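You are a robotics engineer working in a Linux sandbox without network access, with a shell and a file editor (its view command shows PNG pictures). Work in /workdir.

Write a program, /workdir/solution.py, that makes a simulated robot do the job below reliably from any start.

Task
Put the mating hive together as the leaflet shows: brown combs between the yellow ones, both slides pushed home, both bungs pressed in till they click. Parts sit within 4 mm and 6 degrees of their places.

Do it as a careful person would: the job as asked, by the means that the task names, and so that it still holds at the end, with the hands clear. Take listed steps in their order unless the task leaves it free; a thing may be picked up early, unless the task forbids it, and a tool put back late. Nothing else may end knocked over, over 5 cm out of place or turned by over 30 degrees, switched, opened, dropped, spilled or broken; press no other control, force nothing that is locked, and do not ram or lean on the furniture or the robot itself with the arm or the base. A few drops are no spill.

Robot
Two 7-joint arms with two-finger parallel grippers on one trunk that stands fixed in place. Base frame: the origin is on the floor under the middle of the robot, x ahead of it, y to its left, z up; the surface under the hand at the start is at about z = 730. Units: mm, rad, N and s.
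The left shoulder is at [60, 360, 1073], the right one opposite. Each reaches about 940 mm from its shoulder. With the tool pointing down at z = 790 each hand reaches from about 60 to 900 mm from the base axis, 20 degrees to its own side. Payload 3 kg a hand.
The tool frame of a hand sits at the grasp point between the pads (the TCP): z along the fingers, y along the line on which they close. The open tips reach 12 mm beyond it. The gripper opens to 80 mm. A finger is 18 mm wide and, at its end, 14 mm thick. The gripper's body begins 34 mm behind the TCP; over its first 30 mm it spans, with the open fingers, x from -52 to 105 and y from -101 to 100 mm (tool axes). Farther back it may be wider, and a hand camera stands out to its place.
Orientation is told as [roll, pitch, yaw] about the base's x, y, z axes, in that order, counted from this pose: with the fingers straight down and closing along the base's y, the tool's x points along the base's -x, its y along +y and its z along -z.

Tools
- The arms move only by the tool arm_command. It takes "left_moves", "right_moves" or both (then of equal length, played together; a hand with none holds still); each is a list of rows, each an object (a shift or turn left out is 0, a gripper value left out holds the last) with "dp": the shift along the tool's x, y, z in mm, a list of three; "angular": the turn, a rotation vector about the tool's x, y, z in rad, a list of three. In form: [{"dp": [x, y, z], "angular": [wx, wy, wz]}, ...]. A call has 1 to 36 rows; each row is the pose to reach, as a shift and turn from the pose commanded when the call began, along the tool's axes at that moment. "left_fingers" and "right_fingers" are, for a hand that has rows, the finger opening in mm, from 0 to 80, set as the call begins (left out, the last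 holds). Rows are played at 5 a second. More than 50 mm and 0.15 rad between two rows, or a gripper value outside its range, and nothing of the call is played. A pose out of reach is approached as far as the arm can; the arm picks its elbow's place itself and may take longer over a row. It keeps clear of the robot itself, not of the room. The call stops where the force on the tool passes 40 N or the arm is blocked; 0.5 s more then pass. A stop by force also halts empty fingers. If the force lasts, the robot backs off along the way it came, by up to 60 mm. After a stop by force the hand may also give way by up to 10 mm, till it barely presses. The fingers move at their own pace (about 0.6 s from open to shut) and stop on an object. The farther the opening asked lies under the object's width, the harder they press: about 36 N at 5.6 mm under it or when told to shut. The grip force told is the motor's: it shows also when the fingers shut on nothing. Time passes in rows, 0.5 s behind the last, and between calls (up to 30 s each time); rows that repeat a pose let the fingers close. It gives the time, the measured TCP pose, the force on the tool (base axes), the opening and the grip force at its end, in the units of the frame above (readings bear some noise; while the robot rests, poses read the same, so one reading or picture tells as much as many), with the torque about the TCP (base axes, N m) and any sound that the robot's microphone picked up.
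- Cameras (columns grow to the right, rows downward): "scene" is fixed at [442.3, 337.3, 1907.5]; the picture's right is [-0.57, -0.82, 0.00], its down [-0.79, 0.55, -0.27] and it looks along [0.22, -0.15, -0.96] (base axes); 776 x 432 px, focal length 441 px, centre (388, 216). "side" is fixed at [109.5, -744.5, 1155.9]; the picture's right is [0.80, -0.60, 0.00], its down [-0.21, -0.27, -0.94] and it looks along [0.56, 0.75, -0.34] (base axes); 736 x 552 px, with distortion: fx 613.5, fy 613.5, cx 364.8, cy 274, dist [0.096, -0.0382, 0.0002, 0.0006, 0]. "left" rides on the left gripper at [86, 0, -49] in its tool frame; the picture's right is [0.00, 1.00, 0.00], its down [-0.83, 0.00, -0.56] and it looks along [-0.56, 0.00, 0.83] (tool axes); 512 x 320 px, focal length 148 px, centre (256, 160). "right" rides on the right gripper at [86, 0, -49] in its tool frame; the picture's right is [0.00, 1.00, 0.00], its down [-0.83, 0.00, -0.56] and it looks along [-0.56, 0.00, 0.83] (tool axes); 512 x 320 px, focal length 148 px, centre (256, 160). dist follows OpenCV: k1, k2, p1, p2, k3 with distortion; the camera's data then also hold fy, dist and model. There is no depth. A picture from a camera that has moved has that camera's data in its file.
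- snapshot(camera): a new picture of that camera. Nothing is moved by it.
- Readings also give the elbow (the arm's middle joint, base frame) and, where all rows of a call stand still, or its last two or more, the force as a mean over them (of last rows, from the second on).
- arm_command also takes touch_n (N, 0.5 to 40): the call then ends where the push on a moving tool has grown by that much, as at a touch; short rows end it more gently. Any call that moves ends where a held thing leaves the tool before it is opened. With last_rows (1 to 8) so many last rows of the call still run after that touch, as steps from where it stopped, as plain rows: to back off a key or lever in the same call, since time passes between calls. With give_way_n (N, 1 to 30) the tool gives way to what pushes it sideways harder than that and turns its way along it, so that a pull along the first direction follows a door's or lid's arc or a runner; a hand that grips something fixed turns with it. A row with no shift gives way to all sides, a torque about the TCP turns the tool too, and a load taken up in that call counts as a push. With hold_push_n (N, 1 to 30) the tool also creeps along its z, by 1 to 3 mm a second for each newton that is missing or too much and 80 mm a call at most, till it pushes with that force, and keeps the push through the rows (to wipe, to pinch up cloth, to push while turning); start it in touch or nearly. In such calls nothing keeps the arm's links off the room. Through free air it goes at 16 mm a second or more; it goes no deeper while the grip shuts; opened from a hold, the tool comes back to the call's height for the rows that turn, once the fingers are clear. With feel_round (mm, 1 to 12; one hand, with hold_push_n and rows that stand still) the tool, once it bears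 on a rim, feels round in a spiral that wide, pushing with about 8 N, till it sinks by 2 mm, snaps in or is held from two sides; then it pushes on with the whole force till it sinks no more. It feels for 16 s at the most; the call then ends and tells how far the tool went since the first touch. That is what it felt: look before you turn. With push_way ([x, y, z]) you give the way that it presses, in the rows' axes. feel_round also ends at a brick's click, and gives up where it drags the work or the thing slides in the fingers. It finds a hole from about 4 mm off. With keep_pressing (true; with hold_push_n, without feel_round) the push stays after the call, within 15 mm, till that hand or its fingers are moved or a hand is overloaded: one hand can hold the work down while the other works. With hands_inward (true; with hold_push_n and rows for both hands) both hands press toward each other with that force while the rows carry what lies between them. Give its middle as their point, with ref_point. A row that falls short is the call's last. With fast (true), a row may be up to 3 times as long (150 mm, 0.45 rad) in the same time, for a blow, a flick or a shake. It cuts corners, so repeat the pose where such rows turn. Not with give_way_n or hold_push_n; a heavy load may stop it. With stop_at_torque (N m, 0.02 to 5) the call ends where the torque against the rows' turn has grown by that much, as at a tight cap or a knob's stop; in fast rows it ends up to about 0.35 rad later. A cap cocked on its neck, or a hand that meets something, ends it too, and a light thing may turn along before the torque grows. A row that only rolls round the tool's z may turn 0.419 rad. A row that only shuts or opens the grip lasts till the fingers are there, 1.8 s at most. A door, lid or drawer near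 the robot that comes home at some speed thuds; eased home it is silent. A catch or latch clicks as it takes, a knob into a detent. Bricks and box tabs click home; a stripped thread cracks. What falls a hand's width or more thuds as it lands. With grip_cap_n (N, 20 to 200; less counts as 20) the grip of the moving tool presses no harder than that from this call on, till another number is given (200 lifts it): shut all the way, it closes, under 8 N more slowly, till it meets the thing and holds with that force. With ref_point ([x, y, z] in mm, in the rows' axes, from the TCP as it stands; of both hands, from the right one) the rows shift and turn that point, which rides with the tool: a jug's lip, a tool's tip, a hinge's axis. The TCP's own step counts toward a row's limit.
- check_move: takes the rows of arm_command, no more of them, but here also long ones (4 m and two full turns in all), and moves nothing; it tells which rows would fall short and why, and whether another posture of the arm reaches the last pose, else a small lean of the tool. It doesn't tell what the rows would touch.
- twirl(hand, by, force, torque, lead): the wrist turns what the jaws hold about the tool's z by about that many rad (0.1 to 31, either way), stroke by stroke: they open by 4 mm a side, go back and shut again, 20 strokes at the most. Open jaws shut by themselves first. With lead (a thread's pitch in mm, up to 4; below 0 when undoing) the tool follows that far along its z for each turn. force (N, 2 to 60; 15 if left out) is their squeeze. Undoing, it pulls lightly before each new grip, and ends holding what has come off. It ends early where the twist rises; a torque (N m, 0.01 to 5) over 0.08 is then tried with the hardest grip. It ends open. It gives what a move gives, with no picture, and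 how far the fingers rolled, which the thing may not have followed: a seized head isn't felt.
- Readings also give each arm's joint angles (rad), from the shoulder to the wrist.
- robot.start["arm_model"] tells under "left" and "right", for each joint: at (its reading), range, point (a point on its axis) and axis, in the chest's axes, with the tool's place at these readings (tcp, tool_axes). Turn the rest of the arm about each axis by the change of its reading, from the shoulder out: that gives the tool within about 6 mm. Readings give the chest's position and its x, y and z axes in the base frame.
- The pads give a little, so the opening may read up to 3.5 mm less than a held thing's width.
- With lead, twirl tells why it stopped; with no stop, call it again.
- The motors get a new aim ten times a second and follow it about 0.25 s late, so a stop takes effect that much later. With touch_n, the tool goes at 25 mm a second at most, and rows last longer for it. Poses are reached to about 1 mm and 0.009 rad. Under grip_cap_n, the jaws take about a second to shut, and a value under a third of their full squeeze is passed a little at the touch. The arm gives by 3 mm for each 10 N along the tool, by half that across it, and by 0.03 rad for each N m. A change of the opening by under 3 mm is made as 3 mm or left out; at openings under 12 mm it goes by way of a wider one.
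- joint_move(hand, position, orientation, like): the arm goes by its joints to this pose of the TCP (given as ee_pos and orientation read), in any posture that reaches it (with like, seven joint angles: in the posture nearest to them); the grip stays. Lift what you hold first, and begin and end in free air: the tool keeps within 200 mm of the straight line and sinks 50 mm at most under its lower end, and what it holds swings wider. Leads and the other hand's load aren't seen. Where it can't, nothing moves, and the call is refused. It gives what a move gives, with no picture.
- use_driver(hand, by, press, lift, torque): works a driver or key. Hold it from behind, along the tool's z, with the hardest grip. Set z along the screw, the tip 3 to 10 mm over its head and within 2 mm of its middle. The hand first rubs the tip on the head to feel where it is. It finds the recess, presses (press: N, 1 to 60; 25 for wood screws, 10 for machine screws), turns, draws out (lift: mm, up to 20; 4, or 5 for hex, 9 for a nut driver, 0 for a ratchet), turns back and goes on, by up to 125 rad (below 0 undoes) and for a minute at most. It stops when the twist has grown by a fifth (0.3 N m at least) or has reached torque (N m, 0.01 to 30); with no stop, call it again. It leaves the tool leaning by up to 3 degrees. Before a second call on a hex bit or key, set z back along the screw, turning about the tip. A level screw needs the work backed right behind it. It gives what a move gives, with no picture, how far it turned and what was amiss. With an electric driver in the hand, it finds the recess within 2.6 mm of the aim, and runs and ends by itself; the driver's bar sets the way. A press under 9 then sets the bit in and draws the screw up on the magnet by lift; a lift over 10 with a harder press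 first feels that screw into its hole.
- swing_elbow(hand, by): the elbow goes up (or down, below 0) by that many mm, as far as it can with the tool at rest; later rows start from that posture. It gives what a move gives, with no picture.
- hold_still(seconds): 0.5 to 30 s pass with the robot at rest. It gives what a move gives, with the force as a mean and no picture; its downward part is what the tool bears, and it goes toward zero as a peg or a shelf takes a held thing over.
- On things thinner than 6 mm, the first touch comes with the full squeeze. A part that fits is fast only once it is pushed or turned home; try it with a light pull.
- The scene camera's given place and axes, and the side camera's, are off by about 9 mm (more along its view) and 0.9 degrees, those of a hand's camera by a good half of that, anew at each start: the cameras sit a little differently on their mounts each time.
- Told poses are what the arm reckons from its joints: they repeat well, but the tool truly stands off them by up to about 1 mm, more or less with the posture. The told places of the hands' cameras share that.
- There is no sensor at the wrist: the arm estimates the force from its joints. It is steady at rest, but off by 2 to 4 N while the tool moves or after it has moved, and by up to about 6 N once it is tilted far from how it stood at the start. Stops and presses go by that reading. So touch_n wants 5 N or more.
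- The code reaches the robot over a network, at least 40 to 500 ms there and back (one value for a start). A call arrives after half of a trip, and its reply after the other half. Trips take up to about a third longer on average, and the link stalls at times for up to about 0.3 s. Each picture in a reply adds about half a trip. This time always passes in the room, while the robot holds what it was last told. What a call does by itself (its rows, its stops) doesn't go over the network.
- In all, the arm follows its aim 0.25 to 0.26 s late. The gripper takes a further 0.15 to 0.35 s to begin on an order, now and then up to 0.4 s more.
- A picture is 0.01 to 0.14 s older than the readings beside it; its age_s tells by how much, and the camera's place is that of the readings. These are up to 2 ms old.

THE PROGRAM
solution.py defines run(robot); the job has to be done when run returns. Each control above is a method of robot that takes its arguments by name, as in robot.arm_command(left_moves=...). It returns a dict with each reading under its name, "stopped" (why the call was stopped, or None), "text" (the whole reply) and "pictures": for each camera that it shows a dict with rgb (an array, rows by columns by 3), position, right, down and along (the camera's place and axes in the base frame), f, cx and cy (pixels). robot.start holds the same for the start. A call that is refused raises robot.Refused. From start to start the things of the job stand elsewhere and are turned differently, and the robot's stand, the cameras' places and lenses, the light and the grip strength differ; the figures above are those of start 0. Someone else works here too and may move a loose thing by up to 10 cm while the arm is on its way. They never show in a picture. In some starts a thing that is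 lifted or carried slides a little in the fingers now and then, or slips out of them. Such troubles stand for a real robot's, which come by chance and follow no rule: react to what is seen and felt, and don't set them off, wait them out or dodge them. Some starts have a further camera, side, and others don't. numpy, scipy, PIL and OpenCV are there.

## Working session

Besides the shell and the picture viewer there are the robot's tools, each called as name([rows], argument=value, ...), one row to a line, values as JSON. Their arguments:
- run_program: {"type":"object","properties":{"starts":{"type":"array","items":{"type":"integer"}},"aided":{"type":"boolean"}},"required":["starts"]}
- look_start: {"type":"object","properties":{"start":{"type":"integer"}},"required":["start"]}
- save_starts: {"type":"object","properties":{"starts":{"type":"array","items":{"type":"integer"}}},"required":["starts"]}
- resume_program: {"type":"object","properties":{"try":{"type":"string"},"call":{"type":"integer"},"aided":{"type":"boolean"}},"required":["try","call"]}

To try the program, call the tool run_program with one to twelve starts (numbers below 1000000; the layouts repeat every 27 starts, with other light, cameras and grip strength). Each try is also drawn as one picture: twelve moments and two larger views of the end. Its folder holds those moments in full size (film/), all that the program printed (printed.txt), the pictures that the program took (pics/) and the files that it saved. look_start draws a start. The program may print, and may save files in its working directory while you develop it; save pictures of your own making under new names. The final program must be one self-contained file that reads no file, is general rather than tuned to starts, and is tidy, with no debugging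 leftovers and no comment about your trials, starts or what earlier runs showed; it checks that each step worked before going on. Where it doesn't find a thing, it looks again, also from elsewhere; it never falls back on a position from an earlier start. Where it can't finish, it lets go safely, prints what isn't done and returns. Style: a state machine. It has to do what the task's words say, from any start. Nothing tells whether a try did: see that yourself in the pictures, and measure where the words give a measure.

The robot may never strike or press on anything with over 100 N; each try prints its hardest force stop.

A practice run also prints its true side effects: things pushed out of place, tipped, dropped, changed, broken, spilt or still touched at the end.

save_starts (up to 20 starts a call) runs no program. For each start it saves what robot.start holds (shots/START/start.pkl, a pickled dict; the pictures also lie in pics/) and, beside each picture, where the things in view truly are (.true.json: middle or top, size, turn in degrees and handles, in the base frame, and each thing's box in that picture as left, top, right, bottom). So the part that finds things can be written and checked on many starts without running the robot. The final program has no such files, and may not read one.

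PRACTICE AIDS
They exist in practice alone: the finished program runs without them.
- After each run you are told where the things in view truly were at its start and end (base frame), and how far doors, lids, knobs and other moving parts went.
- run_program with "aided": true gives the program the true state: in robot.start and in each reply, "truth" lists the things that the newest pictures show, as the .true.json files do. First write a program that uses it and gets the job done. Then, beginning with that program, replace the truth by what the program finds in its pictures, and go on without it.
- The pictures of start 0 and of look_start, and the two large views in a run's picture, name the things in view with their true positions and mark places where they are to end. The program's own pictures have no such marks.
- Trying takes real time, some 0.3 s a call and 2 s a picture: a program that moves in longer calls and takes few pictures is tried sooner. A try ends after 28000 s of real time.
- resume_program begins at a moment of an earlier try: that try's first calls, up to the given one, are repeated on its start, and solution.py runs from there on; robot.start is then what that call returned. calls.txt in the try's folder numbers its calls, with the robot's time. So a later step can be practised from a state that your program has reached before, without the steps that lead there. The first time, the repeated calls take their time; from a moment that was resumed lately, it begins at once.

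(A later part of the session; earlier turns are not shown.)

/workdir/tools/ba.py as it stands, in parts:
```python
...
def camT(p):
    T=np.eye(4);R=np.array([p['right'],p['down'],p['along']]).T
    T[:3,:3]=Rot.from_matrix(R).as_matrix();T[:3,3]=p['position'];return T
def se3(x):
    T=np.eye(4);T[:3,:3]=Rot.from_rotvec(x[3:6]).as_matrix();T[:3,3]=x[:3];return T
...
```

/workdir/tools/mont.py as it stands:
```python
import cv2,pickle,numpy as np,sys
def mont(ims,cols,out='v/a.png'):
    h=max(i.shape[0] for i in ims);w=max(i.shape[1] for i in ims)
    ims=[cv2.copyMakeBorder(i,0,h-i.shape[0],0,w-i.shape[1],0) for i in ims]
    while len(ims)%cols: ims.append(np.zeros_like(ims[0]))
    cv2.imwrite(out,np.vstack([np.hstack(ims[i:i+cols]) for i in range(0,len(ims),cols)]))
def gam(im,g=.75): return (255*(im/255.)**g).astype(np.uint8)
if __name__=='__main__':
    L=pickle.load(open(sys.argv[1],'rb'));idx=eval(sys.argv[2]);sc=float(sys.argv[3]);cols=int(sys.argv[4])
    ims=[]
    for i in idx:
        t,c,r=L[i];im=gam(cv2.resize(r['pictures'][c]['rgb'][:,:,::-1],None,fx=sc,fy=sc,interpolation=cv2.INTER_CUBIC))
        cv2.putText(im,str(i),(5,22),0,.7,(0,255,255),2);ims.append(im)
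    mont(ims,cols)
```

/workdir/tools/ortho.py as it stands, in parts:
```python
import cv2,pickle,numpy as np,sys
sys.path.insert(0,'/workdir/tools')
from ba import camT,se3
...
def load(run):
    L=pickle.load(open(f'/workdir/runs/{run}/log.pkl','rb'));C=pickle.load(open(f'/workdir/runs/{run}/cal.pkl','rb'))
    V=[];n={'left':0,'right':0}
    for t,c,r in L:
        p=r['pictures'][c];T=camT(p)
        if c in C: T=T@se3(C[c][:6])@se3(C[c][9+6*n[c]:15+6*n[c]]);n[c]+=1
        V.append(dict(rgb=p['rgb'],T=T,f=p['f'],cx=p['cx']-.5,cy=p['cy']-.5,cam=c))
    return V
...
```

View /workdir/v/a.png

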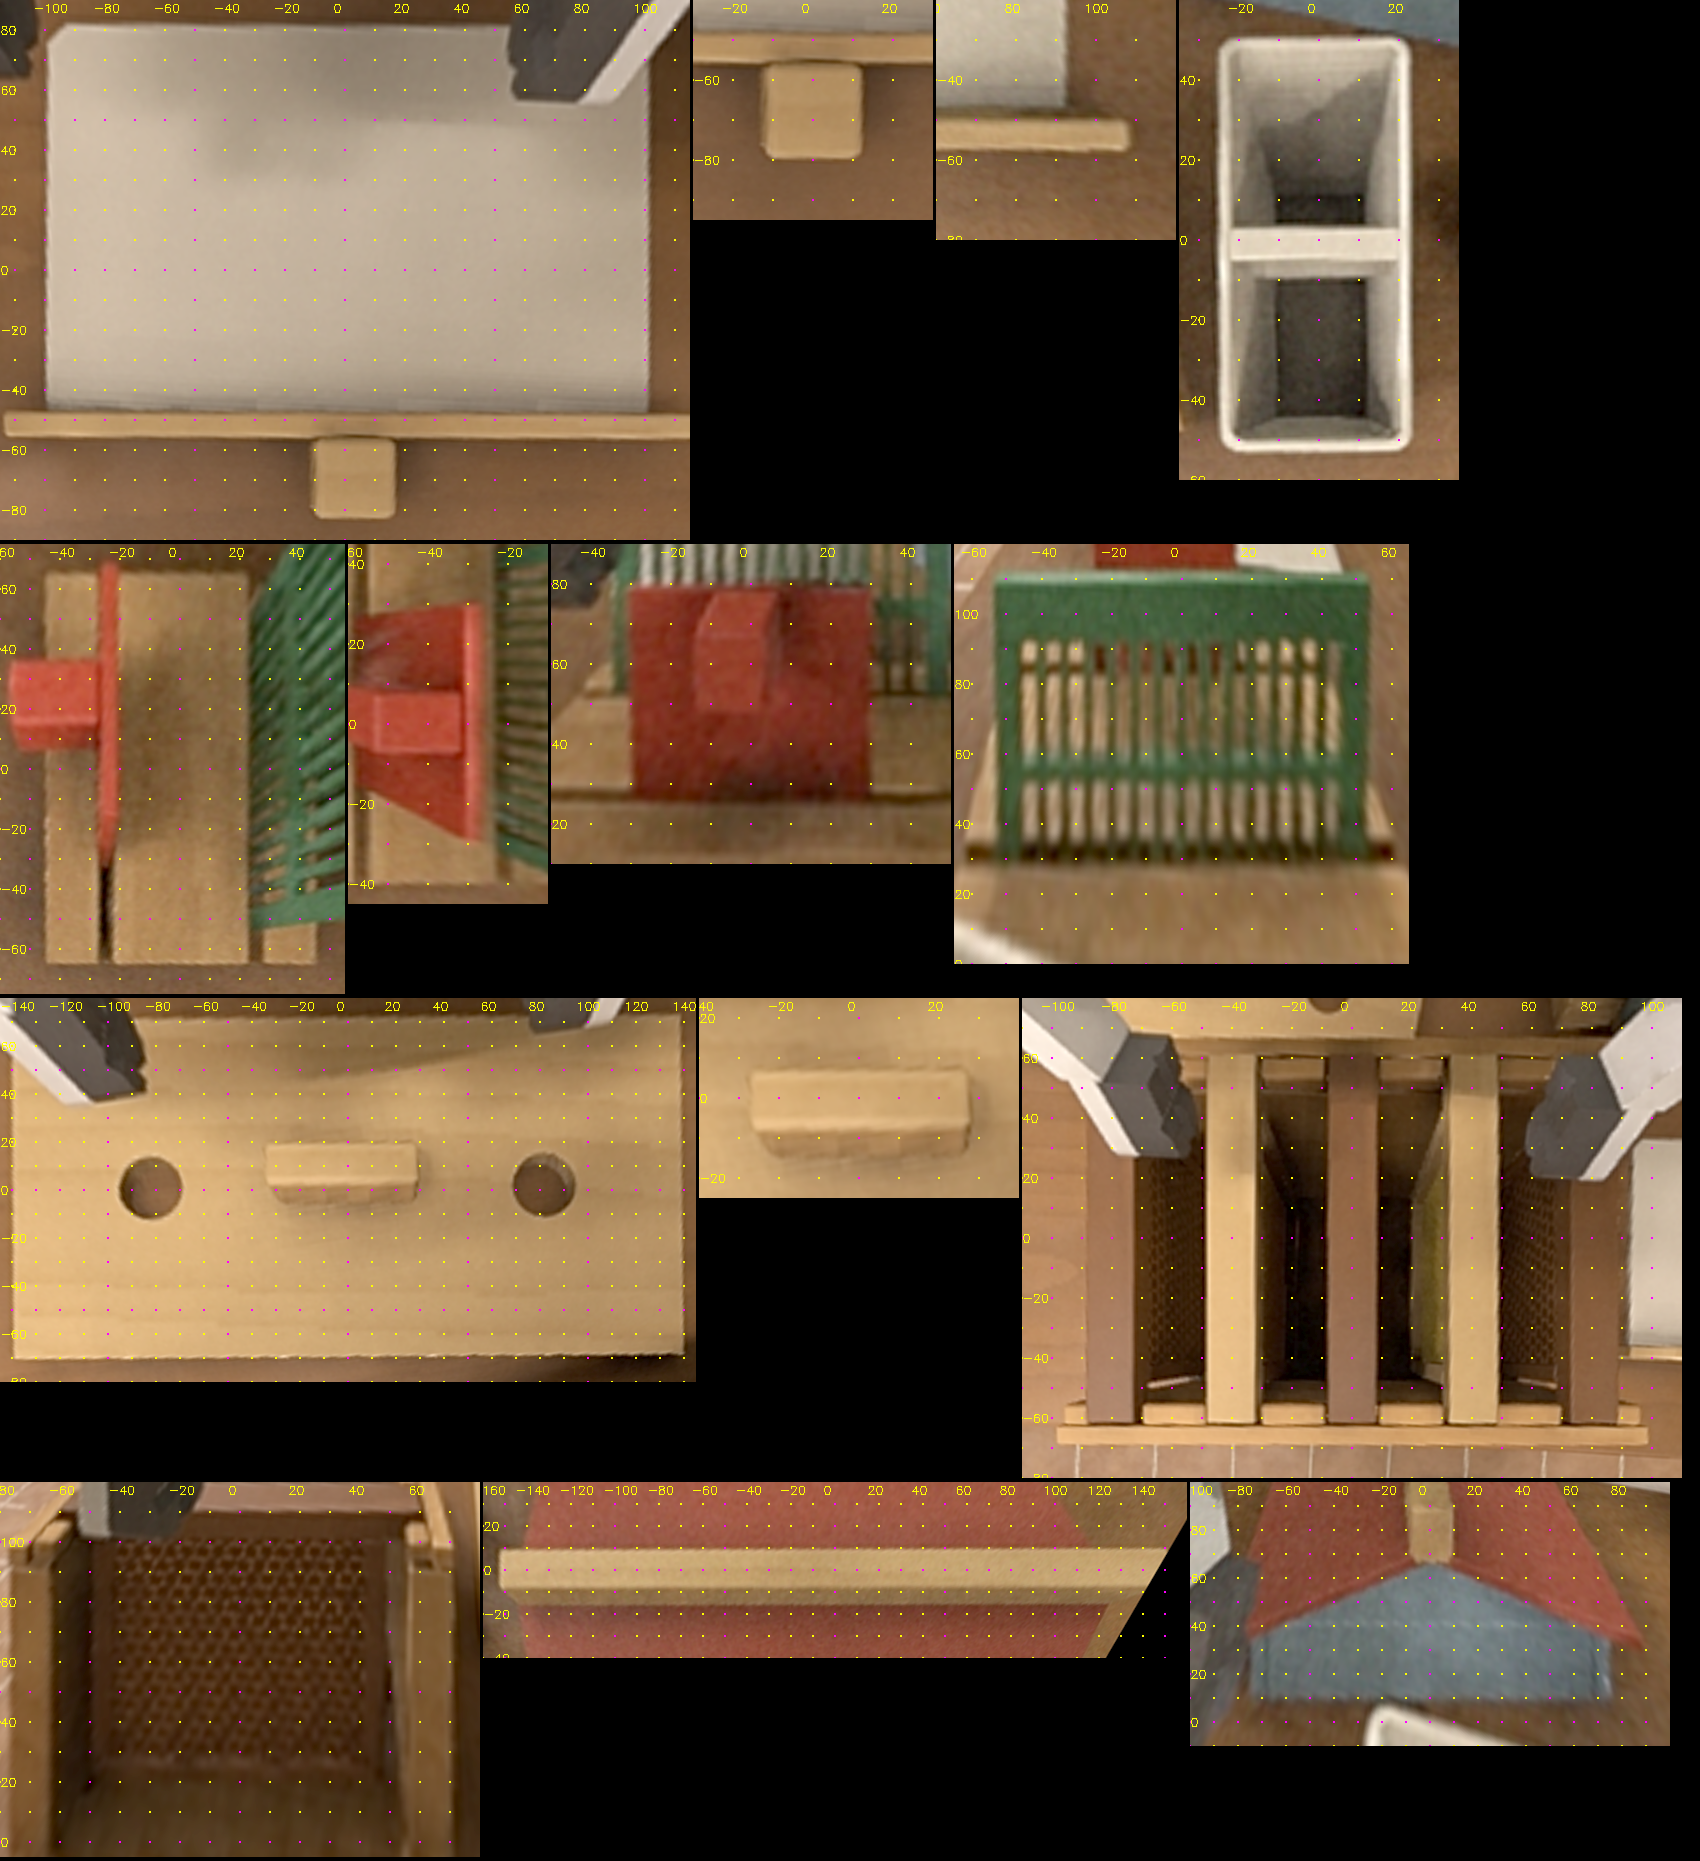

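```bash
mkdir -p /workdir/src && cd /workdir && cat > src/a_geom.py <<'EOF'
"""Assembles the mating hive in the order of its leaflet.

Every part has a small polyhedral model.  The parts are found by colour in the
cameras' pictures, measured by fitting the models' edges, gripped in a way that
is both within reach and clear of the neighbours, guided in under the eyes of
both hand cameras, and measured again where they sit.  Units: mm, N, degrees.
"""
import itertools

import cv2
import numpy as np
from scipy.spatial import ConvexHull
from scipy.spatial.transform import Rotation

HANDS = ("left", "right")
TABLE = 730.0
UP = np.array([0.0, 0.0, 1.0])


# ------------------------------------------------------------------ geometry

def shift(x=0.0, y=0.0, z=0.0):
    T = np.eye(4)
    T[:3, 3] = x, y, z
    return T


def turn(axis, degrees):
    T = np.eye(4)
    i, j = {"x": (1, 2), "y": (2, 0), "z": (0, 1)}[axis]
    T[i, i] = T[j, j] = np.cos(np.radians(degrees))
    T[j, i] = np.sin(np.radians(degrees))
    T[i, j] = -T[j, i]
    return T


def frame(position, axes):
    T = shift(*position)
    T[:3, :3] = Rotation.from_matrix(axes).as_matrix()
    return T


def twist(step):
    """The pose for a shift step[:3] and a rotation vector step[3:] (rad)."""
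    T = shift(*step[:3])
    T[:3, :3] = Rotation.from_rotvec(step[3:]).as_matrix()
    return T


def untwist(T):
    return np.r_[T[:3, 3], Rotation.from_matrix(T[:3, :3]).as_rotvec()]


def inverse(T):
    out = np.eye(4)
    out[:3, :3] = T[:3, :3].T
    out[:3, 3] = -T[:3, :3].T @ T[:3, 3]
    return out


def apply(T, points):
    return np.asarray(points, float) @ T[:3, :3].T + T[:3, 3]


def unit(v):
    v = np.asarray(v, float)
    return v / np.maximum(np.linalg.norm(v, axis=-1, keepdims=True), 1e-9)


def on_table(x, y, yaw):
    return shift(x, y, TABLE) @ turn("z", yaw)


def yaw_of(T):
    return np.degrees(np.arctan2(T[1, 0], T[0, 0]))


def lean_of(T):
    return np.degrees(np.arccos(np.clip(T[2, 2], -1, 1)))


def wrap(degrees):
    return (degrees + 180) % 360 - 180


def apart(A, B):
    """Distance and angle between two poses."""
    cosine = (np.trace(A[:3, :3].T @ B[:3, :3]) - 1) / 2
    return np.linalg.norm(A[:3, 3] - B[:3, 3]), np.degrees(np.arccos(np.clip(cosine, -1, 1)))


def between(A, B, share):
    """The pose that share of the way from A to B."""
    T = A @ twist(np.r_[0, 0, 0, untwist(inverse(A) @ B)[3:] * share])
    T[:3, 3] = A[:3, 3] + (B[:3, 3] - A[:3, 3]) * share
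    return T


def box(colour, x, y, z):
    return colour, np.array(list(itertools.product(x, y, z)), float)


def prism(colour, axis, span, outline):
    """A convex outline drawn out along one axis."""
    return colour, np.array([np.insert(np.array(p, float), axis, s) for s in span for p in outline])


def disc(colour, x, y, radius, z, sides=20):
    a = np.arange(sides) * 2 * np.pi / sides
    return prism(colour, 2, z, np.c_[x + radius * np.cos(a), y + radius * np.sin(a)])


def mirrored(axis, *solids):
    flip = np.where(np.arange(3) == axis, -1, 1)
    return list(solids) + [(colour, corners * flip) for colour, corners in solids]


class Shape:
    """A union of convex solids, each of one colour, with points along its edges and on its faces."""

    def __init__(self, solids, spacing=3.0):
        self.corners = np.vstack([corners for _, corners in solids])
        self.low, self.high = self.corners.min(0), self.corners.max(0)
        self.middle = (self.low + self.high) / 2
        self.colours = np.array([COLOURS.index(colour) for colour, _ in solids])
        faces, edges, skin, first = [], [], [], 0
        for _, corners in solids:
            planes = []
            for plane in ConvexHull(corners).equations:
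                if all(plane[:3] @ known[:3] < 0.99999 for known in planes):
                    planes.append(plane)
            planes = np.array(planes)
            touch = abs(corners @ planes[:, :3].T + planes[:, 3]) < 0.02
            for i, j in itertools.combinations(range(len(corners)), 2):
                shared = np.flatnonzero(touch[i] & touch[j])
                if len(shared) >= 2:
                    count = max(1, int(np.linalg.norm(corners[i] - corners[j]) / spacing))
                    edges += [(first + i, first + j, (k + 0.5) / count, *planes[shared[:2], :3].ravel())
                              for k in range(count)]
            skin += [self._face_points(corners[touch[:, k]], planes, k, len(faces)) for k in range(len(planes))]
            faces.append(planes)
            first += len(corners)
        self.planes = np.vstack(faces)
        self.starts = np.cumsum([0] + [len(planes) for planes in faces[:-1]])
        self.owner = np.repeat(np.arange(len(faces)), [len(planes) for planes in faces])
        edges = np.array(edges)
        a, b = self.corners[edges[:, 0].astype(int)], self.corners[edges[:, 1].astype(int)]
        points = a + (b - a) * edges[:, 2:3]
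        sides = edges[:, 3:].reshape(-1, 2, 3)
        bare = (self.distance(points + 0.3 * unit(sides.sum(1))) > 0.02)
        self.edge_source = edges[bare, :3]
        self.edge_points, self.edge_ways, self.edge_sides = points[bare], unit(b - a)[bare], sides[bare]
        self.edge_lots = (np.arange(bare.sum()) * 0.618034) % 1
        self.spacing = spacing
        skin = np.vstack(skin)
        skin = skin[self.distance(skin[:, :3] + 0.5 * skin[:, 3:6]) > 0.1]
        self.skin, self.skin_normals = skin[:, :3], skin[:, 3:6]
        self.skin_colours = self.colours[skin[:, 6].astype(int)]
        self.shell = np.vstack([self.corners, self.edge_points[self.edge_lots < 0.4], self.skin[::3]])

    @staticmethod
    def _face_points(corners, planes, k, solid, pitch=7.0):
        normal, middle = planes[k, :3], corners.mean(0)
        u = unit(np.cross(normal, np.eye(3)[np.argmin(abs(normal))]))
        v = np.cross(normal, u)
        grid = []
        for way in (u, v):
            reach = (corners - middle) @ way
            count = max(1, round(np.ptp(reach) / pitch))
            grid.append(reach.min() + (np.arange(count) + 0.5) / count * np.ptp(reach))
        points = np.array([middle + a * u + b * v for a in grid[0] for b in grid[1]])
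        points = points[(points @ planes[:, :3].T + planes[:, 3]).max(1) < 0.05]
        return np.c_[points, np.tile(np.r_[normal, solid], (len(points), 1))]

    def distance(self, points):
        """Signed distance of points from the shape; never more than the true one."""
        heights = points @ self.planes[:, :3].T + self.planes[:, 3]
        return np.maximum.reduceat(heights, self.starts, axis=1).min(1)

    def cast(self, origin, ways):
        """For rays from one origin: the range to the first hit (inf for none) and the face hit."""
        ways = np.where(abs(ways) < 1e-9, 1e-9, ways)
        near, far = (self.low - origin) / ways, (self.high - origin) / ways
        leave = np.maximum(near, far).min(1)
        rays = np.flatnonzero((np.minimum(near, far).max(1) <= leave) & (leave > 0))
        reach, face = np.full(len(ways), np.inf), np.zeros(len(ways), int)
        if len(rays):
            slope = (ways[rays] @ self.planes[:, :3].T).astype(np.float32)
            slope[slope == 0] = 1e-9
            t = -(self.planes[:, :3] @ origin + self.planes[:, 3]).astype(np.float32) / slope
            entries = np.where(slope < 0, t, -np.inf)
            enter = np.maximum.reduceat(entries, self.starts, axis=1)
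            leave = np.minimum.reduceat(np.where(slope > 0, t, np.inf), self.starts, axis=1)
            enter[(enter > leave) | (enter <= 0)] = np.inf
            solid = enter.argmin(1)
            reach[rays] = enter[np.arange(len(rays)), solid]
            face[rays] = np.where(self.owner == solid[:, None], entries, -np.inf).argmax(1)
        return reach, face

EOF
cat > dev/dims.py <<'EOF'
COLOURS=["table","blue","red","green","white","wood","brown","cork","dark","metal","any"]
DIMS=dict(
body=dict(L=136,W=69,H=125,Li=122,Wi=55,Wr=62,zl=111,zb=8,zs=13,sl=100,zf=18,lx=172,lw=50,lz=17,ro=37,ri=25,rg=31,rz=70,rx=145,rc=141.5,gx=63,gg=3,gw=5,gy=50,gz=110,n0=-34.5,pitch=35,ng=9,nz=117,ny=56,dz=30,dw=22),
floor=dict(w=98,y0=-51.5,y1=79.5,z0=0,z1=4,bw=106,by=-57.5,bz=12,hw=12,hy=-79.5,hz=20,c=6),
gate=dict(t=2,w=30,h=74,tx=24,tw=7,tz=54,tt=74),
grid=dict(t=2,w=54,h=104),
feeder=dict(a=24,b=52,h=98,t=2.5,bw=4,bz=84,bt=98,c=2),
comb=dict(t=8,l=61,h=92,bz=82,w=50,bt=7),
crown=dict(L=136,W=69,t=6,hx=82,r=13,hl=27,hw=7,hz=26),
bung=dict(R=17,h=23,z=11,r=12.5),
roof=dict(L=152,rw=9,h=90,rz=66,W=88,ez=32,et=3,pz=71,SL=146,SW=78,sz=32,L2=152),
block=dict(a=45,b=65,h=26,s=25,g=2.6,z=6),
rack=dict(L=100,W=69,Wi=55,Wr=63,H=107,zl=100,zb=6,ng=9,nz=106,ny=56,e=97),
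leaflet=dict(w=210,h=297,lean=25),
)
class D:
    def __init__(s,d): s.__dict__.update(d)
def solids(name,dims=None):
    d=D(dims or DIMS[name])
    if name=='body':
        n=[d.n0+d.pitch*k for k in range(-2,3)]
        teeth=[(-d.Li,n[0]-d.ng)]+[(a+d.ng,b-d.ng) for a,b in zip(n,n[1:])]+[(n[-1]+d.ng,n[-1]+d.ng+8.5)]
        return [box('wood',(-d.L,d.L),(-d.W,d.W),(0,d.zb)),box('wood',(-d.lx,-d.L),(-d.lw,d.lw),(0,d.lz)),
            box('blue',(d.Li,d.L),(-d.W,d.W),(d.zb,d.H)),box('blue',(-d.L,-d.Li),(-d.W,d.W),(d.zb,d.H)),
            box('any',(-d.Li,d.Li),(-d.Wi,d.Wi),(d.zs,d.zf)),box('dark',(-d.sl,d.sl),(-d.W-.03,-d.W+1),(d.zb,d.zs)),
            box('dark',(-d.L-.03,-d.L+1),(-d.dw,d.dw),(d.lz,d.dz))]+mirrored(1,
            box('blue',(-d.Li,d.Li),(d.Wi,d.W),(d.zb,d.zl)),box('blue',(-d.Li,d.Li),(d.Wr,d.W),(d.zl,d.H)),
            box('metal',(-d.rx,-d.rc),(d.ri,d.ro),(d.lz,d.rz)),box('metal',(-d.rc,-d.L),(d.rg,d.ro),(d.lz,d.rz)),
            box('wood',(d.gx-d.gg-d.gw,d.gx-d.gg),(d.gy,d.Wi),(d.zf,d.gz)),box('wood',(d.gx+d.gg,d.gx+d.gg+d.gw),(d.gy,d.Wi),(d.zf,d.gz)),
            *[box('metal',t,(d.ny,d.Wr),(d.zl,d.nz)) for t in teeth])
    if name=='floor':
        return [prism('white',2,(d.z0,d.z1),[(-d.w,d.y0),(d.w,d.y0),(d.w,d.y1-d.c),(d.w-d.c,d.y1),(-d.w+d.c,d.y1),(-d.w,d.y1-d.c)]),
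            box('wood',(-d.bw,d.bw),(d.by,d.y0),(0,d.bz)),box('wood',(-d.hw,d.hw),(d.hy,d.by),(0,d.hz))]
    if name=='gate': return [box('red',(-d.t,d.t),(-d.w,d.w),(0,d.h)),box('red',(-d.tx,-d.t),(-d.tw,d.tw),(d.tz,d.tt))]
    if name=='grid': return [box('green',(-d.t,d.t),(-d.w,d.w),(0,d.h))]
    if name=='feeder': return mirrored(0,box('white',(d.a-d.t,d.a),(-d.b+d.c,d.b-d.c),(0,d.h)))+mirrored(1,prism('white',2,(0,d.h),[(-d.a,d.b-d.t),(d.a,d.b-d.t),(d.a-d.c,d.b),(-d.a+d.c,d.b)]))+[box('white',(-d.a+d.t,d.a-d.t),(-d.bw,d.bw),(d.bz,d.bt)),box('any',(-d.a+1,d.a-1),(-d.b+1,d.b-1),(0,3))]
    if name in('comb','yellow'):
        c='brown' if name=='comb' else 'wood'
        return [box(c,(-d.t,d.t),(-d.l,d.l),(d.bz,d.h)),box(c,(-d.bt,d.bt),(-d.w,d.w),(0,d.bz))]
    if name=='crown': return [box('wood',(-d.L,d.L),(-d.W,d.W),(0,d.t)),box('wood',(-d.hl,d.hl),(-d.hw,d.hw),(d.t,d.hz))]+mirrored(0,disc('dark',d.hx,0,d.r,(1,d.t+.03)))
    if name=='bung': return [disc('cork',0,0,d.R,(d.z,d.h)),disc('cork',0,0,d.r,(0,d.z))]
    if name=='roof': return [box('wood',(-d.L,d.L),(-d.rw,d.rw),(d.rz,d.h)),prism('blue',0,(-d.SL,d.SL),[(-d.SW,0),(d.SW,0),(d.SW,d.sz),(0,d.pz-d.et-1),(-d.SW,d.sz)])]+mirrored(1,prism('red',0,(-d.L2,d.L2),[(0,d.pz),(d.W,d.ez),(d.W,d.ez-d.et),(0,d.pz-d.et)]))
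    if name=='block': return [box('wood',(-d.a,d.a),(-d.b,d.b),(0,d.z)),box('wood',(-d.s+d.g,d.s-d.g),(-d.b,d.b),(d.z,d.h))]+mirrored(0,box('wood',(d.s+d.g,d.a),(-d.b,d.b),(d.z,d.h)))
    if name=='rack':
        teeth=[(-d.e,-80-d.ng),(80+d.ng,d.e)]+[(a+d.ng,a+40-d.ng) for a in(-80,-40,0,40)]
        return [box('wood',(-d.L,d.L),(-d.W,d.W),(0,d.zb))]+mirrored(1,box('wood',(-d.L,d.L),(d.Wi,d.W),(d.zb,d.zl)),box('wood',(-d.L,d.L),(d.Wr,d.W),(d.zl,d.H)),*[box('wood',t,(d.ny,d.Wr-1),(d.zl,d.nz)) for t in teeth])
    if name=='leaflet':
        s,c=np.sin(np.radians(d.lean)),np.cos(np.radians(d.lean))
        return [prism('white',0,(-d.w,d.w),[(0,2),(d.h*s,2+d.h*c),(d.h*s+3*c,2+d.h*c-3*s),(3*c,2-3*s)])]
DIMS['yellow']=dict(DIMS['comb'])
EOF
cat > src/c_fit.py <<'EOF'

# -------------------------------------------------------------------- seeing

class View:
    """One picture, its camera, and where the hands were when it was taken."""

    def __init__(self, camera, picture, mounts, tools, openings):
        self.camera, self.mounts, self.tools, self.openings = camera, mounts, tools, openings
        self.rgb = cv2.GaussianBlur(np.asarray(picture["rgb"], np.float32), (0, 0), 0.5)
        self.told = frame(picture["position"], np.array([picture[k] for k in ("right", "down", "along")]).T)
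        self.f, self.centre = picture["f"], np.array([picture["cx"], picture["cy"]]) - 0.5
        self.size = np.array(self.rgb.shape[1::-1])

    @property
    def pose(self):
        return self.told @ self.mounts[self.camera]

    def project(self, points):
        """Pixels of base-frame points, and which of them lie in the picture."""
        local = apply(inverse(self.pose), points)
        pixels = local[..., :2] / np.maximum(local[..., 2:], 1) * self.f + self.centre
        return pixels, (local[..., 2] > 15) & ((pixels > 3) & (pixels < self.size - 4)).all(-1)

    def rays(self, pixels):
        return unit(np.c_[(pixels - self.centre) / self.f, np.ones(len(pixels))] @ self.pose[:3, :3].T)

    def place(self, thing):
        return self.tools[thing.hand] @ thing.pose if thing.hand else thing.pose

    def cast(self, things, pixels):
        """Range, colour and surface normal that the models predict at these pixels."""
        origin, ways = self.pose[:3, 3], self.rays(pixels)
        reach = (TABLE - origin[2]) / np.minimum(ways[:, 2], -1e-6)
        ground = origin + ways * reach[:, None]
        bench = (abs(ground[:, 0] - 900) < 360) & (abs(ground[:, 1]) < 560)
        colour, normal = np.where(bench, COLOURS.index("table"), COLOURS.index("any")), np.tile(UP, (len(ways), 1))
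        reach += 10
        bodies = [(thing.shape, self.place(thing)) for thing in things]
        for hand in HANDS:
            bodies += hand_bodies(self.tools[hand], self.openings[hand], hand != self.camera)
        for shape, pose in bodies:
            t, face = shape.cast(apply(inverse(pose), origin), ways @ pose[:3, :3])
            hit = t < reach
            reach[hit], colour[hit] = t[hit], shape.colours[shape.owner[face[hit]]]
            normal[hit] = shape.planes[face[hit], :3] @ pose[:3, :3].T
        return reach, colour, normal


def read(image, pixels):
    """Interpolated values of an image at pixels (an array of rows by columns by 2)."""
    return cv2.remap(image, pixels.astype(np.float32), None, cv2.INTER_LINEAR, borderMode=cv2.BORDER_REPLICATE)


def hue_weighted(contrast):
    """Shade changes brightness but hardly the hue, so the hue counts for more."""
    grey = contrast.mean(-1, keepdims=True)
    return grey + 2.5 * (contrast - grey)


class Edges:
    """The model edges of one thing that a view should show, and the picture's edges next to each."""

    def __init__(self, view, thing, things, span):
        self.view, self.thing = view, thing
        shape, pose, eye = thing.shape, view.place(thing), view.pose[:3, 3]
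        points = apply(pose, shape.edge_points)
        pixels, inside = view.project(points)
        along = view.project(apply(pose, shape.edge_points + 0.1 * shape.edge_ways))[0] - pixels
        facing = np.einsum("nkj,nj->nk", shape.edge_sides, apply(inverse(pose), eye) - shape.edge_points) > 0
        sharp = (shape.edge_sides[:, 0] * shape.edge_sides[:, 1]).sum(1) < 0.85
        pitch = np.linalg.norm(along, axis=1) * 10 * shape.spacing
        index = np.flatnonzero(inside & facing.any(1) & (sharp | ~facing.all(1)) & (shape.edge_lots * 3 < pitch))
        across = unit(along[index]) @ np.array([[0, 1], [-1, 0]])
        pixels = pixels[index]
        reach, colour, normal = view.cast(things, np.vstack([pixels - 0.8 * across, pixels + 0.8 * across, pixels]))
        reach, colour, normal = reach.reshape(3, -1), colour.reshape(3, -1), normal.reshape(3, -1, 3)
        depth = np.linalg.norm(points[index] - eye, axis=1)
        differ = (colour[0] != colour[1]) | ((normal[0] * normal[1]).sum(1) < 0.85)
        keep = (reach[2] > depth - 1.0) & (reach[:2].max(0) > depth - 8) & differ & (colour != ROBOT).all(0)
        self.index, self.across, self.pixels = index[keep], across[keep], pixels[keep]
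        self.points, self.colours = shape.edge_points[self.index], colour[:2, keep]
        self.trust = np.where(self.colours[0] != self.colours[1], 1.0, 0.5)
        if len(self.index):
            self._search(span)

    def _search(self, span):
        steps = np.arange(-span - 1.5, span + 1.6, 0.5)
        line = self.pixels[:, None] + steps[:, None] * self.across[:, None]
        along = (self.across @ np.array([[0, -1], [1, 0]]))[:, None]
        profile = sum(read(self.view.rgb, line + k * along) for k in (-1, 0, 1)) / 3
        rise = profile[:, 4:] + profile[:, 3:-1] - profile[:, 1:-3] - profile[:, :-4]
        contrast = hue_weighted(rise / (2 * profile.mean(1, keepdims=True) + 30))
        strength = np.linalg.norm(contrast, axis=2)
        expected = hue_weighted(TINTS[self.colours[1]] - TINTS[self.colours[0]])
        known = np.nan_to_num(np.linalg.norm(expected, axis=1)) > 0.2
        agree = np.einsum("nsc,nc->ns", unit(contrast), unit(np.nan_to_num(expected)))
        merit = strength / (strength + 0.15) * np.where(known[:, None], np.clip(0.55 + agree, 0.08, 1), 0.8)
        before, here, after = strength[:, :-2], strength[:, 1:-1], strength[:, 2:]
        merit = np.where((here > before) & (here >= after) & (here > 0.04), merit[:, 1:-1], 0)
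        place = steps[3:-3] + 0.25 * np.clip((before - after) / np.minimum(before - 2 * here + after, -1e-9), -1, 1)
        best = np.argsort(-merit, axis=1)[:, :5]
        self.merits, self.offsets = np.take_along_axis(merit, best, 1), np.take_along_axis(place, best, 1)

    def pull(self, blur):
        """How far each model edge should move across itself (px), how sure that is, and its slopes."""
        view, thing = self.view, self.thing
        to_camera = inverse(view.pose) @ view.place(thing)
        local = apply(to_camera, self.points)
        pixels = local[:, :2] / local[:, 2:] * view.f + view.centre
        misses = self.offsets - ((pixels - self.pixels) * self.across).sum(1, keepdims=True)
        odds = self.merits ** 2 * np.exp(-0.5 * (misses / blur) ** 2)
        total = odds.sum(1)
        miss = (odds * misses).sum(1) / (total + 1e-12)
        slope = np.c_[self.across, -(self.across * local[:, :2]).sum(1) / local[:, 2]] * view.f / local[:, 2:]
        own = slope @ to_camera[:3, :3]
        by_pose = np.c_[own, np.cross(self.points - thing.shape.middle, own)]
        return miss, self.trust * total / (total + 0.12), by_pose, -np.c_[slope, np.cross(local, slope)]


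def stiffness(pose, shift_spread, turn_spread):
    """A prior on a pose, in its own axes, from spreads (mm, degrees) along and about the outer axes."""
    axes = np.kron(np.eye(2), pose[:3, :3])
    spread = np.r_[np.broadcast_to(shift_spread, 3), np.radians(np.broadcast_to(turn_spread, 3))]
    return axes.T @ np.diag(spread ** -2.0) @ axes


def fit(priors, views, things, spans=(6, 3, 2), cameras=()):
    """Moves the things in priors (thing: stiffness), and the named cameras' mounts, onto the pictures' edges."""
    loose = list(priors)
    centres = [shift(*thing.shape.middle) for thing in loose]
    anchors = [inverse(thing.pose @ centre) for thing, centre in zip(loose, centres)]
    slot = {key: slice(6 * k, 6 * k + 6) for k, key in enumerate(loose + list(cameras))}
    mounts = views[0].mounts
    for span in spans:
        groups = [Edges(view, thing, things, span) for view in views for thing in loose]
        groups = [group for group in groups if len(group.index)]
        for blur in np.geomspace(span / 2, max(span / 5, 0.6), 6):
            A, b = np.zeros((6 * len(slot), 6 * len(slot))), np.zeros(6 * len(slot))
            for thing, anchor, centre in zip(loose, anchors, centres):
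                A[slot[thing], slot[thing]] = priors[thing]
                b[slot[thing]] = -priors[thing] @ untwist(anchor @ thing.pose @ centre)
            for camera in cameras:
                A[slot[camera], slot[camera]] = stiffness(np.eye(4), 5, 0.6)
                b[slot[camera]] = -A[slot[camera], slot[camera]] @ untwist(mounts[camera])
            for group in groups:
                miss, weight, slopes, by_camera = group.pull(blur)
                where = np.r_[slot[group.thing]]
                if group.view.camera in cameras:
                    slopes, where = np.c_[slopes, by_camera], np.r_[where, slot[group.view.camera]]
                weighted = slopes.T * weight / (2 * blur) ** 2
                A[np.ix_(where, where)] += weighted @ slopes
                b[where] += weighted @ miss
            step = np.linalg.solve(A, b)
            for thing, centre in zip(loose, centres):
                thing.pose = thing.pose @ centre @ twist(step[slot[thing]]) @ inverse(centre)
            for camera in cameras:
                mounts[camera] = mounts[camera] @ twist(step[slot[camera]])
    for thing in loose:
        mine = [group for group in groups if group.thing is thing]
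        thing.seen = sum(group.trust.sum() for group in mine)
        thing.match = sum(group.pull(0.8)[1].sum() for group in mine) / max(thing.seen, 8)
    return groups

EOF
cat > dev/env.py <<'EOF'
import sys,pickle,time
sys.path.insert(0,'/workdir/tools')
exec(open('/workdir/src/a_geom.py').read())
exec(open('/workdir/dev/dims.py').read())
COLOURS.append('robot');ROBOT=COLOURS.index('robot')
nan=np.nan
TINTS=np.array([[0,0,0],[-.25,.45,1.0],[.15,-.4,-.1],[-.8,.1,.2],[.4,.75,1.15],[.35,.55,.6],[-.1,-.1,.1],[.15,.15,.15],[-.8,-.6,-.4],[nan]*3,[nan]*3,[nan]*3])
FINGER=Shape([prism('robot',0,(-11,11),[(-1,13),(15,13),(-1,-12),(17,-12)]),prism('robot',0,(-13,13),[(3,-10),(19,-8),(10,-36),(34,-36)])])
PALM=Shape([box('robot',(-32,32),(-102,102),(-100,-33))])
WRIST=Shape([box('robot',(-50,50),(-50,50),(-290,-100)),box('robot',(32,105),(-18,18),(-85,-34))])
def hand_bodies(T,opening,whole):
    return [(FINGER,T@turn('z',a)@shift(0,opening/2,0)) for a in(0,180)]+[(PALM,T)]+([(WRIST,T)] if whole else [])
exec(open('/workdir/src/c_fit.py').read())
from mont import mont,gam
class Thing:
    def __init__(s,kind,pose,hand=None): s.kind=kind;s.shape=shape_of(kind);s.pose=pose;s.hand=hand
_S={}
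def shape_of(k):
    if k not in _S:_S[k]=Shape(solids(k))
    return _S[k]
CAM=frame([86,0,-49],np.array([[0,1,0],[-.829,0,-.559],[-.559,0,.829]]).T)
def overlay(view,groups,sc=3,crop=None):
    im=gam(cv2.resize(np.clip(view.rgb,0,255).astype('u1')[:,:,::-1],None,fx=sc,fy=sc,interpolation=cv2.INTER_CUBIC))
    allp=[]
    for g in groups:
        if g.view is not view: continue
        px=view.project(apply(view.place(g.thing),g.points))[0];w=g.pull(.8)[1]/g.trust;allp.append(px)
        for p,a in zip(px,w): cv2.circle(im,tuple(np.round(((p+.5)*sc-.5)*16).astype(int)),14,(0,255,0) if a>.4 else (255,0,255),-1,cv2.LINE_AA,4)
    if crop and allp:
        p=np.vstack(allp);a=np.maximum(p.min(0)-8,0)*sc;b=(p.max(0)+8)*sc;im=im[int(a[1]):int(b[1]),int(a[0]):int(b[0])]
    return im
EOF
cat > dev/fitdims.py <<'EOF'
exec(open('/workdir/dev/env.py').read())
def fitdims(kind,groups_fn,free,prior=3):
    """joint fit of dims and poses"""
    for it in range(3):
        things,groups=groups_fn()
        groups=[g for g in groups if g.thing.kind==kind]
        sh=shape_of(kind);base=np.vstack([c for _,c in solids(kind)]);dC=[]
        for k in free:
            d=dict(DIMS[kind]);d[k]+=.01;dC.append((np.vstack([c for _,c in solids(kind,d)])-base)/.01)
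        dC=np.array(dC);ths=list({id(g.thing):g.thing for g in groups}.values());n=len(free)
        A=np.zeros((n+6*len(ths),)*2);b=np.zeros(len(A));A[:n,:n]=np.eye(n)/prior**2
        for i,t in enumerate(ths):A[n+6*i:n+6*i+6,n+6*i:n+6*i+6]=things[t]
        for g in groups:
            miss,w,J,_=g.pull(1.0 if it<2 else .7);src=sh.edge_source[g.index];i,j,f=src[:,0].astype(int),src[:,1].astype(int),src[:,2:3]
            Jd=np.einsum('knc,nc->nk',dC[:,i]*(1-f)+dC[:,j]*f,J[:,:3]);k=[id(t) for t in ths].index(id(g.thing))
            idx=np.r_[:n,n+6*k:n+6*k+6];JJ=np.c_[Jd,J];A[np.ix_(idx,idx)]+=JJ.T*w@JJ;b[idx]+=JJ.T*w@miss
        x=np.linalg.solve(A,b);sd=np.sqrt(np.diag(np.linalg.inv(A)))
        for k,v in zip(free,x):DIMS[kind][k]+=v
        _S.pop(kind)
        for t in ths:t.shape=shape_of(kind)
    print(kind,' '.join('%s=%.1f(%.1f)'%(k,DIMS[kind][k],s) for k,s in zip(free,sd)),'match',[round(float(t.match),2) for t in ths],flush=True)
EOF
cat > dev/m1.py <<'EOF'
exec(open('/workdir/dev/fitdims.py').read())
from ba import se3
L=pickle.load(open('runs/004_start0/log.pkl','rb'));C=pickle.load(open('runs/004_start0/cal.pkl','rb'))
mounts={h:se3(C[h][:6]) for h in HANDS};V=[]
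for t,c,r in L[:39]:
    v=View(c,r['pictures'][c],mounts,None,{h:80 for h in HANDS});v.tools={h:(v.told@inverse(CAM) if h==c else shift(0,0,3000)) for h in HANDS};V.append(v)
Rk=on_table(605,302,-87);B=on_table(632,-174,-76)
T=dict(body=Thing('body',on_table(859,44,-83)@shift(18)),floor=Thing('floor',on_table(630,35,-88)),crown=Thing('crown',on_table(795,406,-99)),roof=Thing('roof',on_table(893,-335,-13)),
 rack=Thing('rack',Rk),block=Thing('block',B),feeder=Thing('feeder',on_table(630,-287,-91)),b1=Thing('bung',on_table(594,-383,0)),b2=Thing('bung',on_table(652,-360,0)),
 gate=Thing('gate',B@shift(-24.5,0,6)@turn('y',-3)),grid=Thing('grid',B@shift(24.5,0,6)@turn('y',2)))
for k in range(5):T['f%d'%k]=Thing('yellow' if k%2 else 'comb',Rk@shift(-80+40*k,0,18))
things=list(T.values())
def pri(t): return stiffness(t.pose,(10,10,.05),(.03,.03,5)) if t.kind not in('gate','grid','comb','yellow') else stiffness(t.pose,(5,5,.2),2)
t0=time.time()
G=fit({t:pri(t) for t in things},V[10:],things,cameras=HANDS);print(time.time()-t0)
for k,t in T.items():print(k,t.pose[:3,3].round(1),round(yaw_of(t.pose),1),round(lean_of(t.pose),1),round(t.match,2))
for h in HANDS:print(untwist(mounts[h]).round(4),C[h][:6].round(4))
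def gf(kind):
    def f():
        P={t:pri(t) for t in things if t.kind==kind}
        return P,fit(P,V[10:] if kind=='body' else V,things,spans=(3,))
    return f
for kind in DIMS:
    if kind=='leaflet':continue
    fitdims(kind,gf(kind),[k for k in DIMS[kind] if k not in('z0',)])
G=fit({t:pri(t) for t in things},V[10:],things,spans=(3,),cameras=HANDS)
mont([overlay(V[i],G,2)[:600] for i in(13,26,30,36)],2)
EOF
python3 dev/m1.py
```

```text
4.852004051208496
body [860.7  26.5 729.9] -83.3 0.0 0.7
floor [629.7  35.6 730.1] -87.9 0.0 0.65
crown [794.6 406.2 730.3] -98.5 0.1 0.73
roof [ 893.4 -334.7  730. ] -12.9 0.0 0.69
rack [603.9 302.2 730. ] -87.1 0.0 0.62
block [ 631.8 -173.4  730. ] -76.1 0.0 0.7
feeder [ 629.2 -286.   730. ] -91.0 0.0 0.67
b1 [ 593.5 -382.   730. ] -4.5 0.0 0.65
b2 [ 651.5 -359.1  730. ] -7.5 0.0 0.74
gate [ 627.  -150.8  736. ] -76.2 4.3 0.73
grid [ 638.1 -197.8  735.7] -76.0 1.7 0.77
f0 [602.3 382.2 747.9] -85.9 0.4 0.52
f1 [602.4 342.4 748.1] -87.1 0.4 0.82
f2 [604.8 300.2 748. ] -87.5 1.3 0.5
f3 [606.7 263.1 748.1] -87.2 0.1 0.81
f4 [606.9 223.2 748. ] -87.0 0.5 0.55
[-1.5032e+00  3.1177e+00  4.3658e+00 -4.5000e-03 -1.2000e-03  6.7000e-03] [-1.9959e+00  4.4094e+00  2.3672e+00 -4.2000e-03 -1.4000e-03  8.0000e-03]
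[ 8.0700e-02 -1.7478e+00 -3.2124e+00  3.3000e-03  3.0000e-03 -9.5000e-03] [ 0.4353 -1.3579 -3.0425  0.0035  0.0033 -0.0093]
body L=135.8(0.0) W=69.1(0.0) H=124.3(0.1) Li=121.8(0.1) Wi=55.4(0.1) Wr=61.7(0.1) zl=110.6(0.1) zb=8.0(0.1) zs=12.6(0.1) sl=99.8(0.7) zf=18.0(3.0) lx=171.3(0.1) lw=49.6(0.1) lz=16.2(0.2) ro=36.0(0.1) ri=24.9(0.1) rg=31.1(0.4) rz=69.2(0.2) rx=144.9(0.2) rc=144.3(0.4) gx=62.0(0.1) gg=3.1(0.2) gw=2.6(0.3) gy=48.9(0.1) gz=109.8(0.2) n0=-33.1(0.2) pitch=34.8(0.1) ng=9.5(0.2) nz=116.7(0.1) ny=55.8(0.1) dz=30.0(0.2) dw=23.2(0.5) match [0.72]
floor w=97.7(0.1) y0=-49.9(1.5) y1=77.1(1.5) z1=3.7(0.1) bw=104.9(0.2) by=-57.4(1.5) bz=14.6(0.1) hw=11.0(0.1) hy=-81.0(1.5) hz=18.7(0.2) c=6.1(0.3) match [0.77]
gate t=1.9(0.1) w=29.6(0.1) h=74.0(0.2) tx=23.4(0.2) tw=7.5(0.1) tz=57.3(0.4) tt=73.8(0.3) match [0.77]
grid t=1.8(0.1) w=53.9(0.1) h=104.1(0.2) match [0.77]
feeder a=23.3(0.1) b=51.4(0.1) h=98.2(0.1) t=2.1(0.1) bw=4.1(0.1) bz=79.3(0.7) bt=97.8(0.1) c=2.1(0.1) match [0.71]
comb t=7.9(0.1) l=61.7(0.1) h=91.7(0.1) bz=82.0(0.3) w=51.0(0.1) bt=7.4(0.2) match [0.56, 0.31, 0.51]
crown L=136.0(0.1) W=69.0(0.0) t=6.5(0.1) hx=80.1(0.1) r=12.9(0.1) hl=27.1(0.3) hw=7.3(0.2) hz=23.9(0.5) match [0.77]
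bung R=16.7(0.1) h=22.3(0.3) z=8.8(0.7) r=10.7(0.5) match [0.75, 0.67]
roof L=152.4(0.3) rw=8.8(0.1) h=88.5(0.1) rz=65.7(1.4) W=88.4(0.1) ez=33.9(0.1) et=3.6(0.2) pz=71.0(0.2) SL=145.8(0.2) SW=77.8(0.2) sz=33.7(1.6) L2=153.4(0.2) match [0.73]
block a=44.6(0.1) b=64.7(0.1) h=25.4(0.1) s=25.0(0.1) g=2.8(0.1) z=6.3(0.7) match [0.72]
rack L=99.4(0.1) W=68.8(0.0) Wi=55.4(0.1) Wr=62.9(0.1) H=106.2(0.1) zl=99.4(0.4) zb=6.0(0.2) ng=9.3(0.1) nz=106.0(0.1) ny=55.6(0.1) e=97.4(0.2) match [0.68]
yellow t=8.0(0.0) l=61.2(0.2) h=91.9(0.2) bz=83.2(0.5) w=49.6(0.4) bt=7.3(0.3) match [0.76, 0.79]
```

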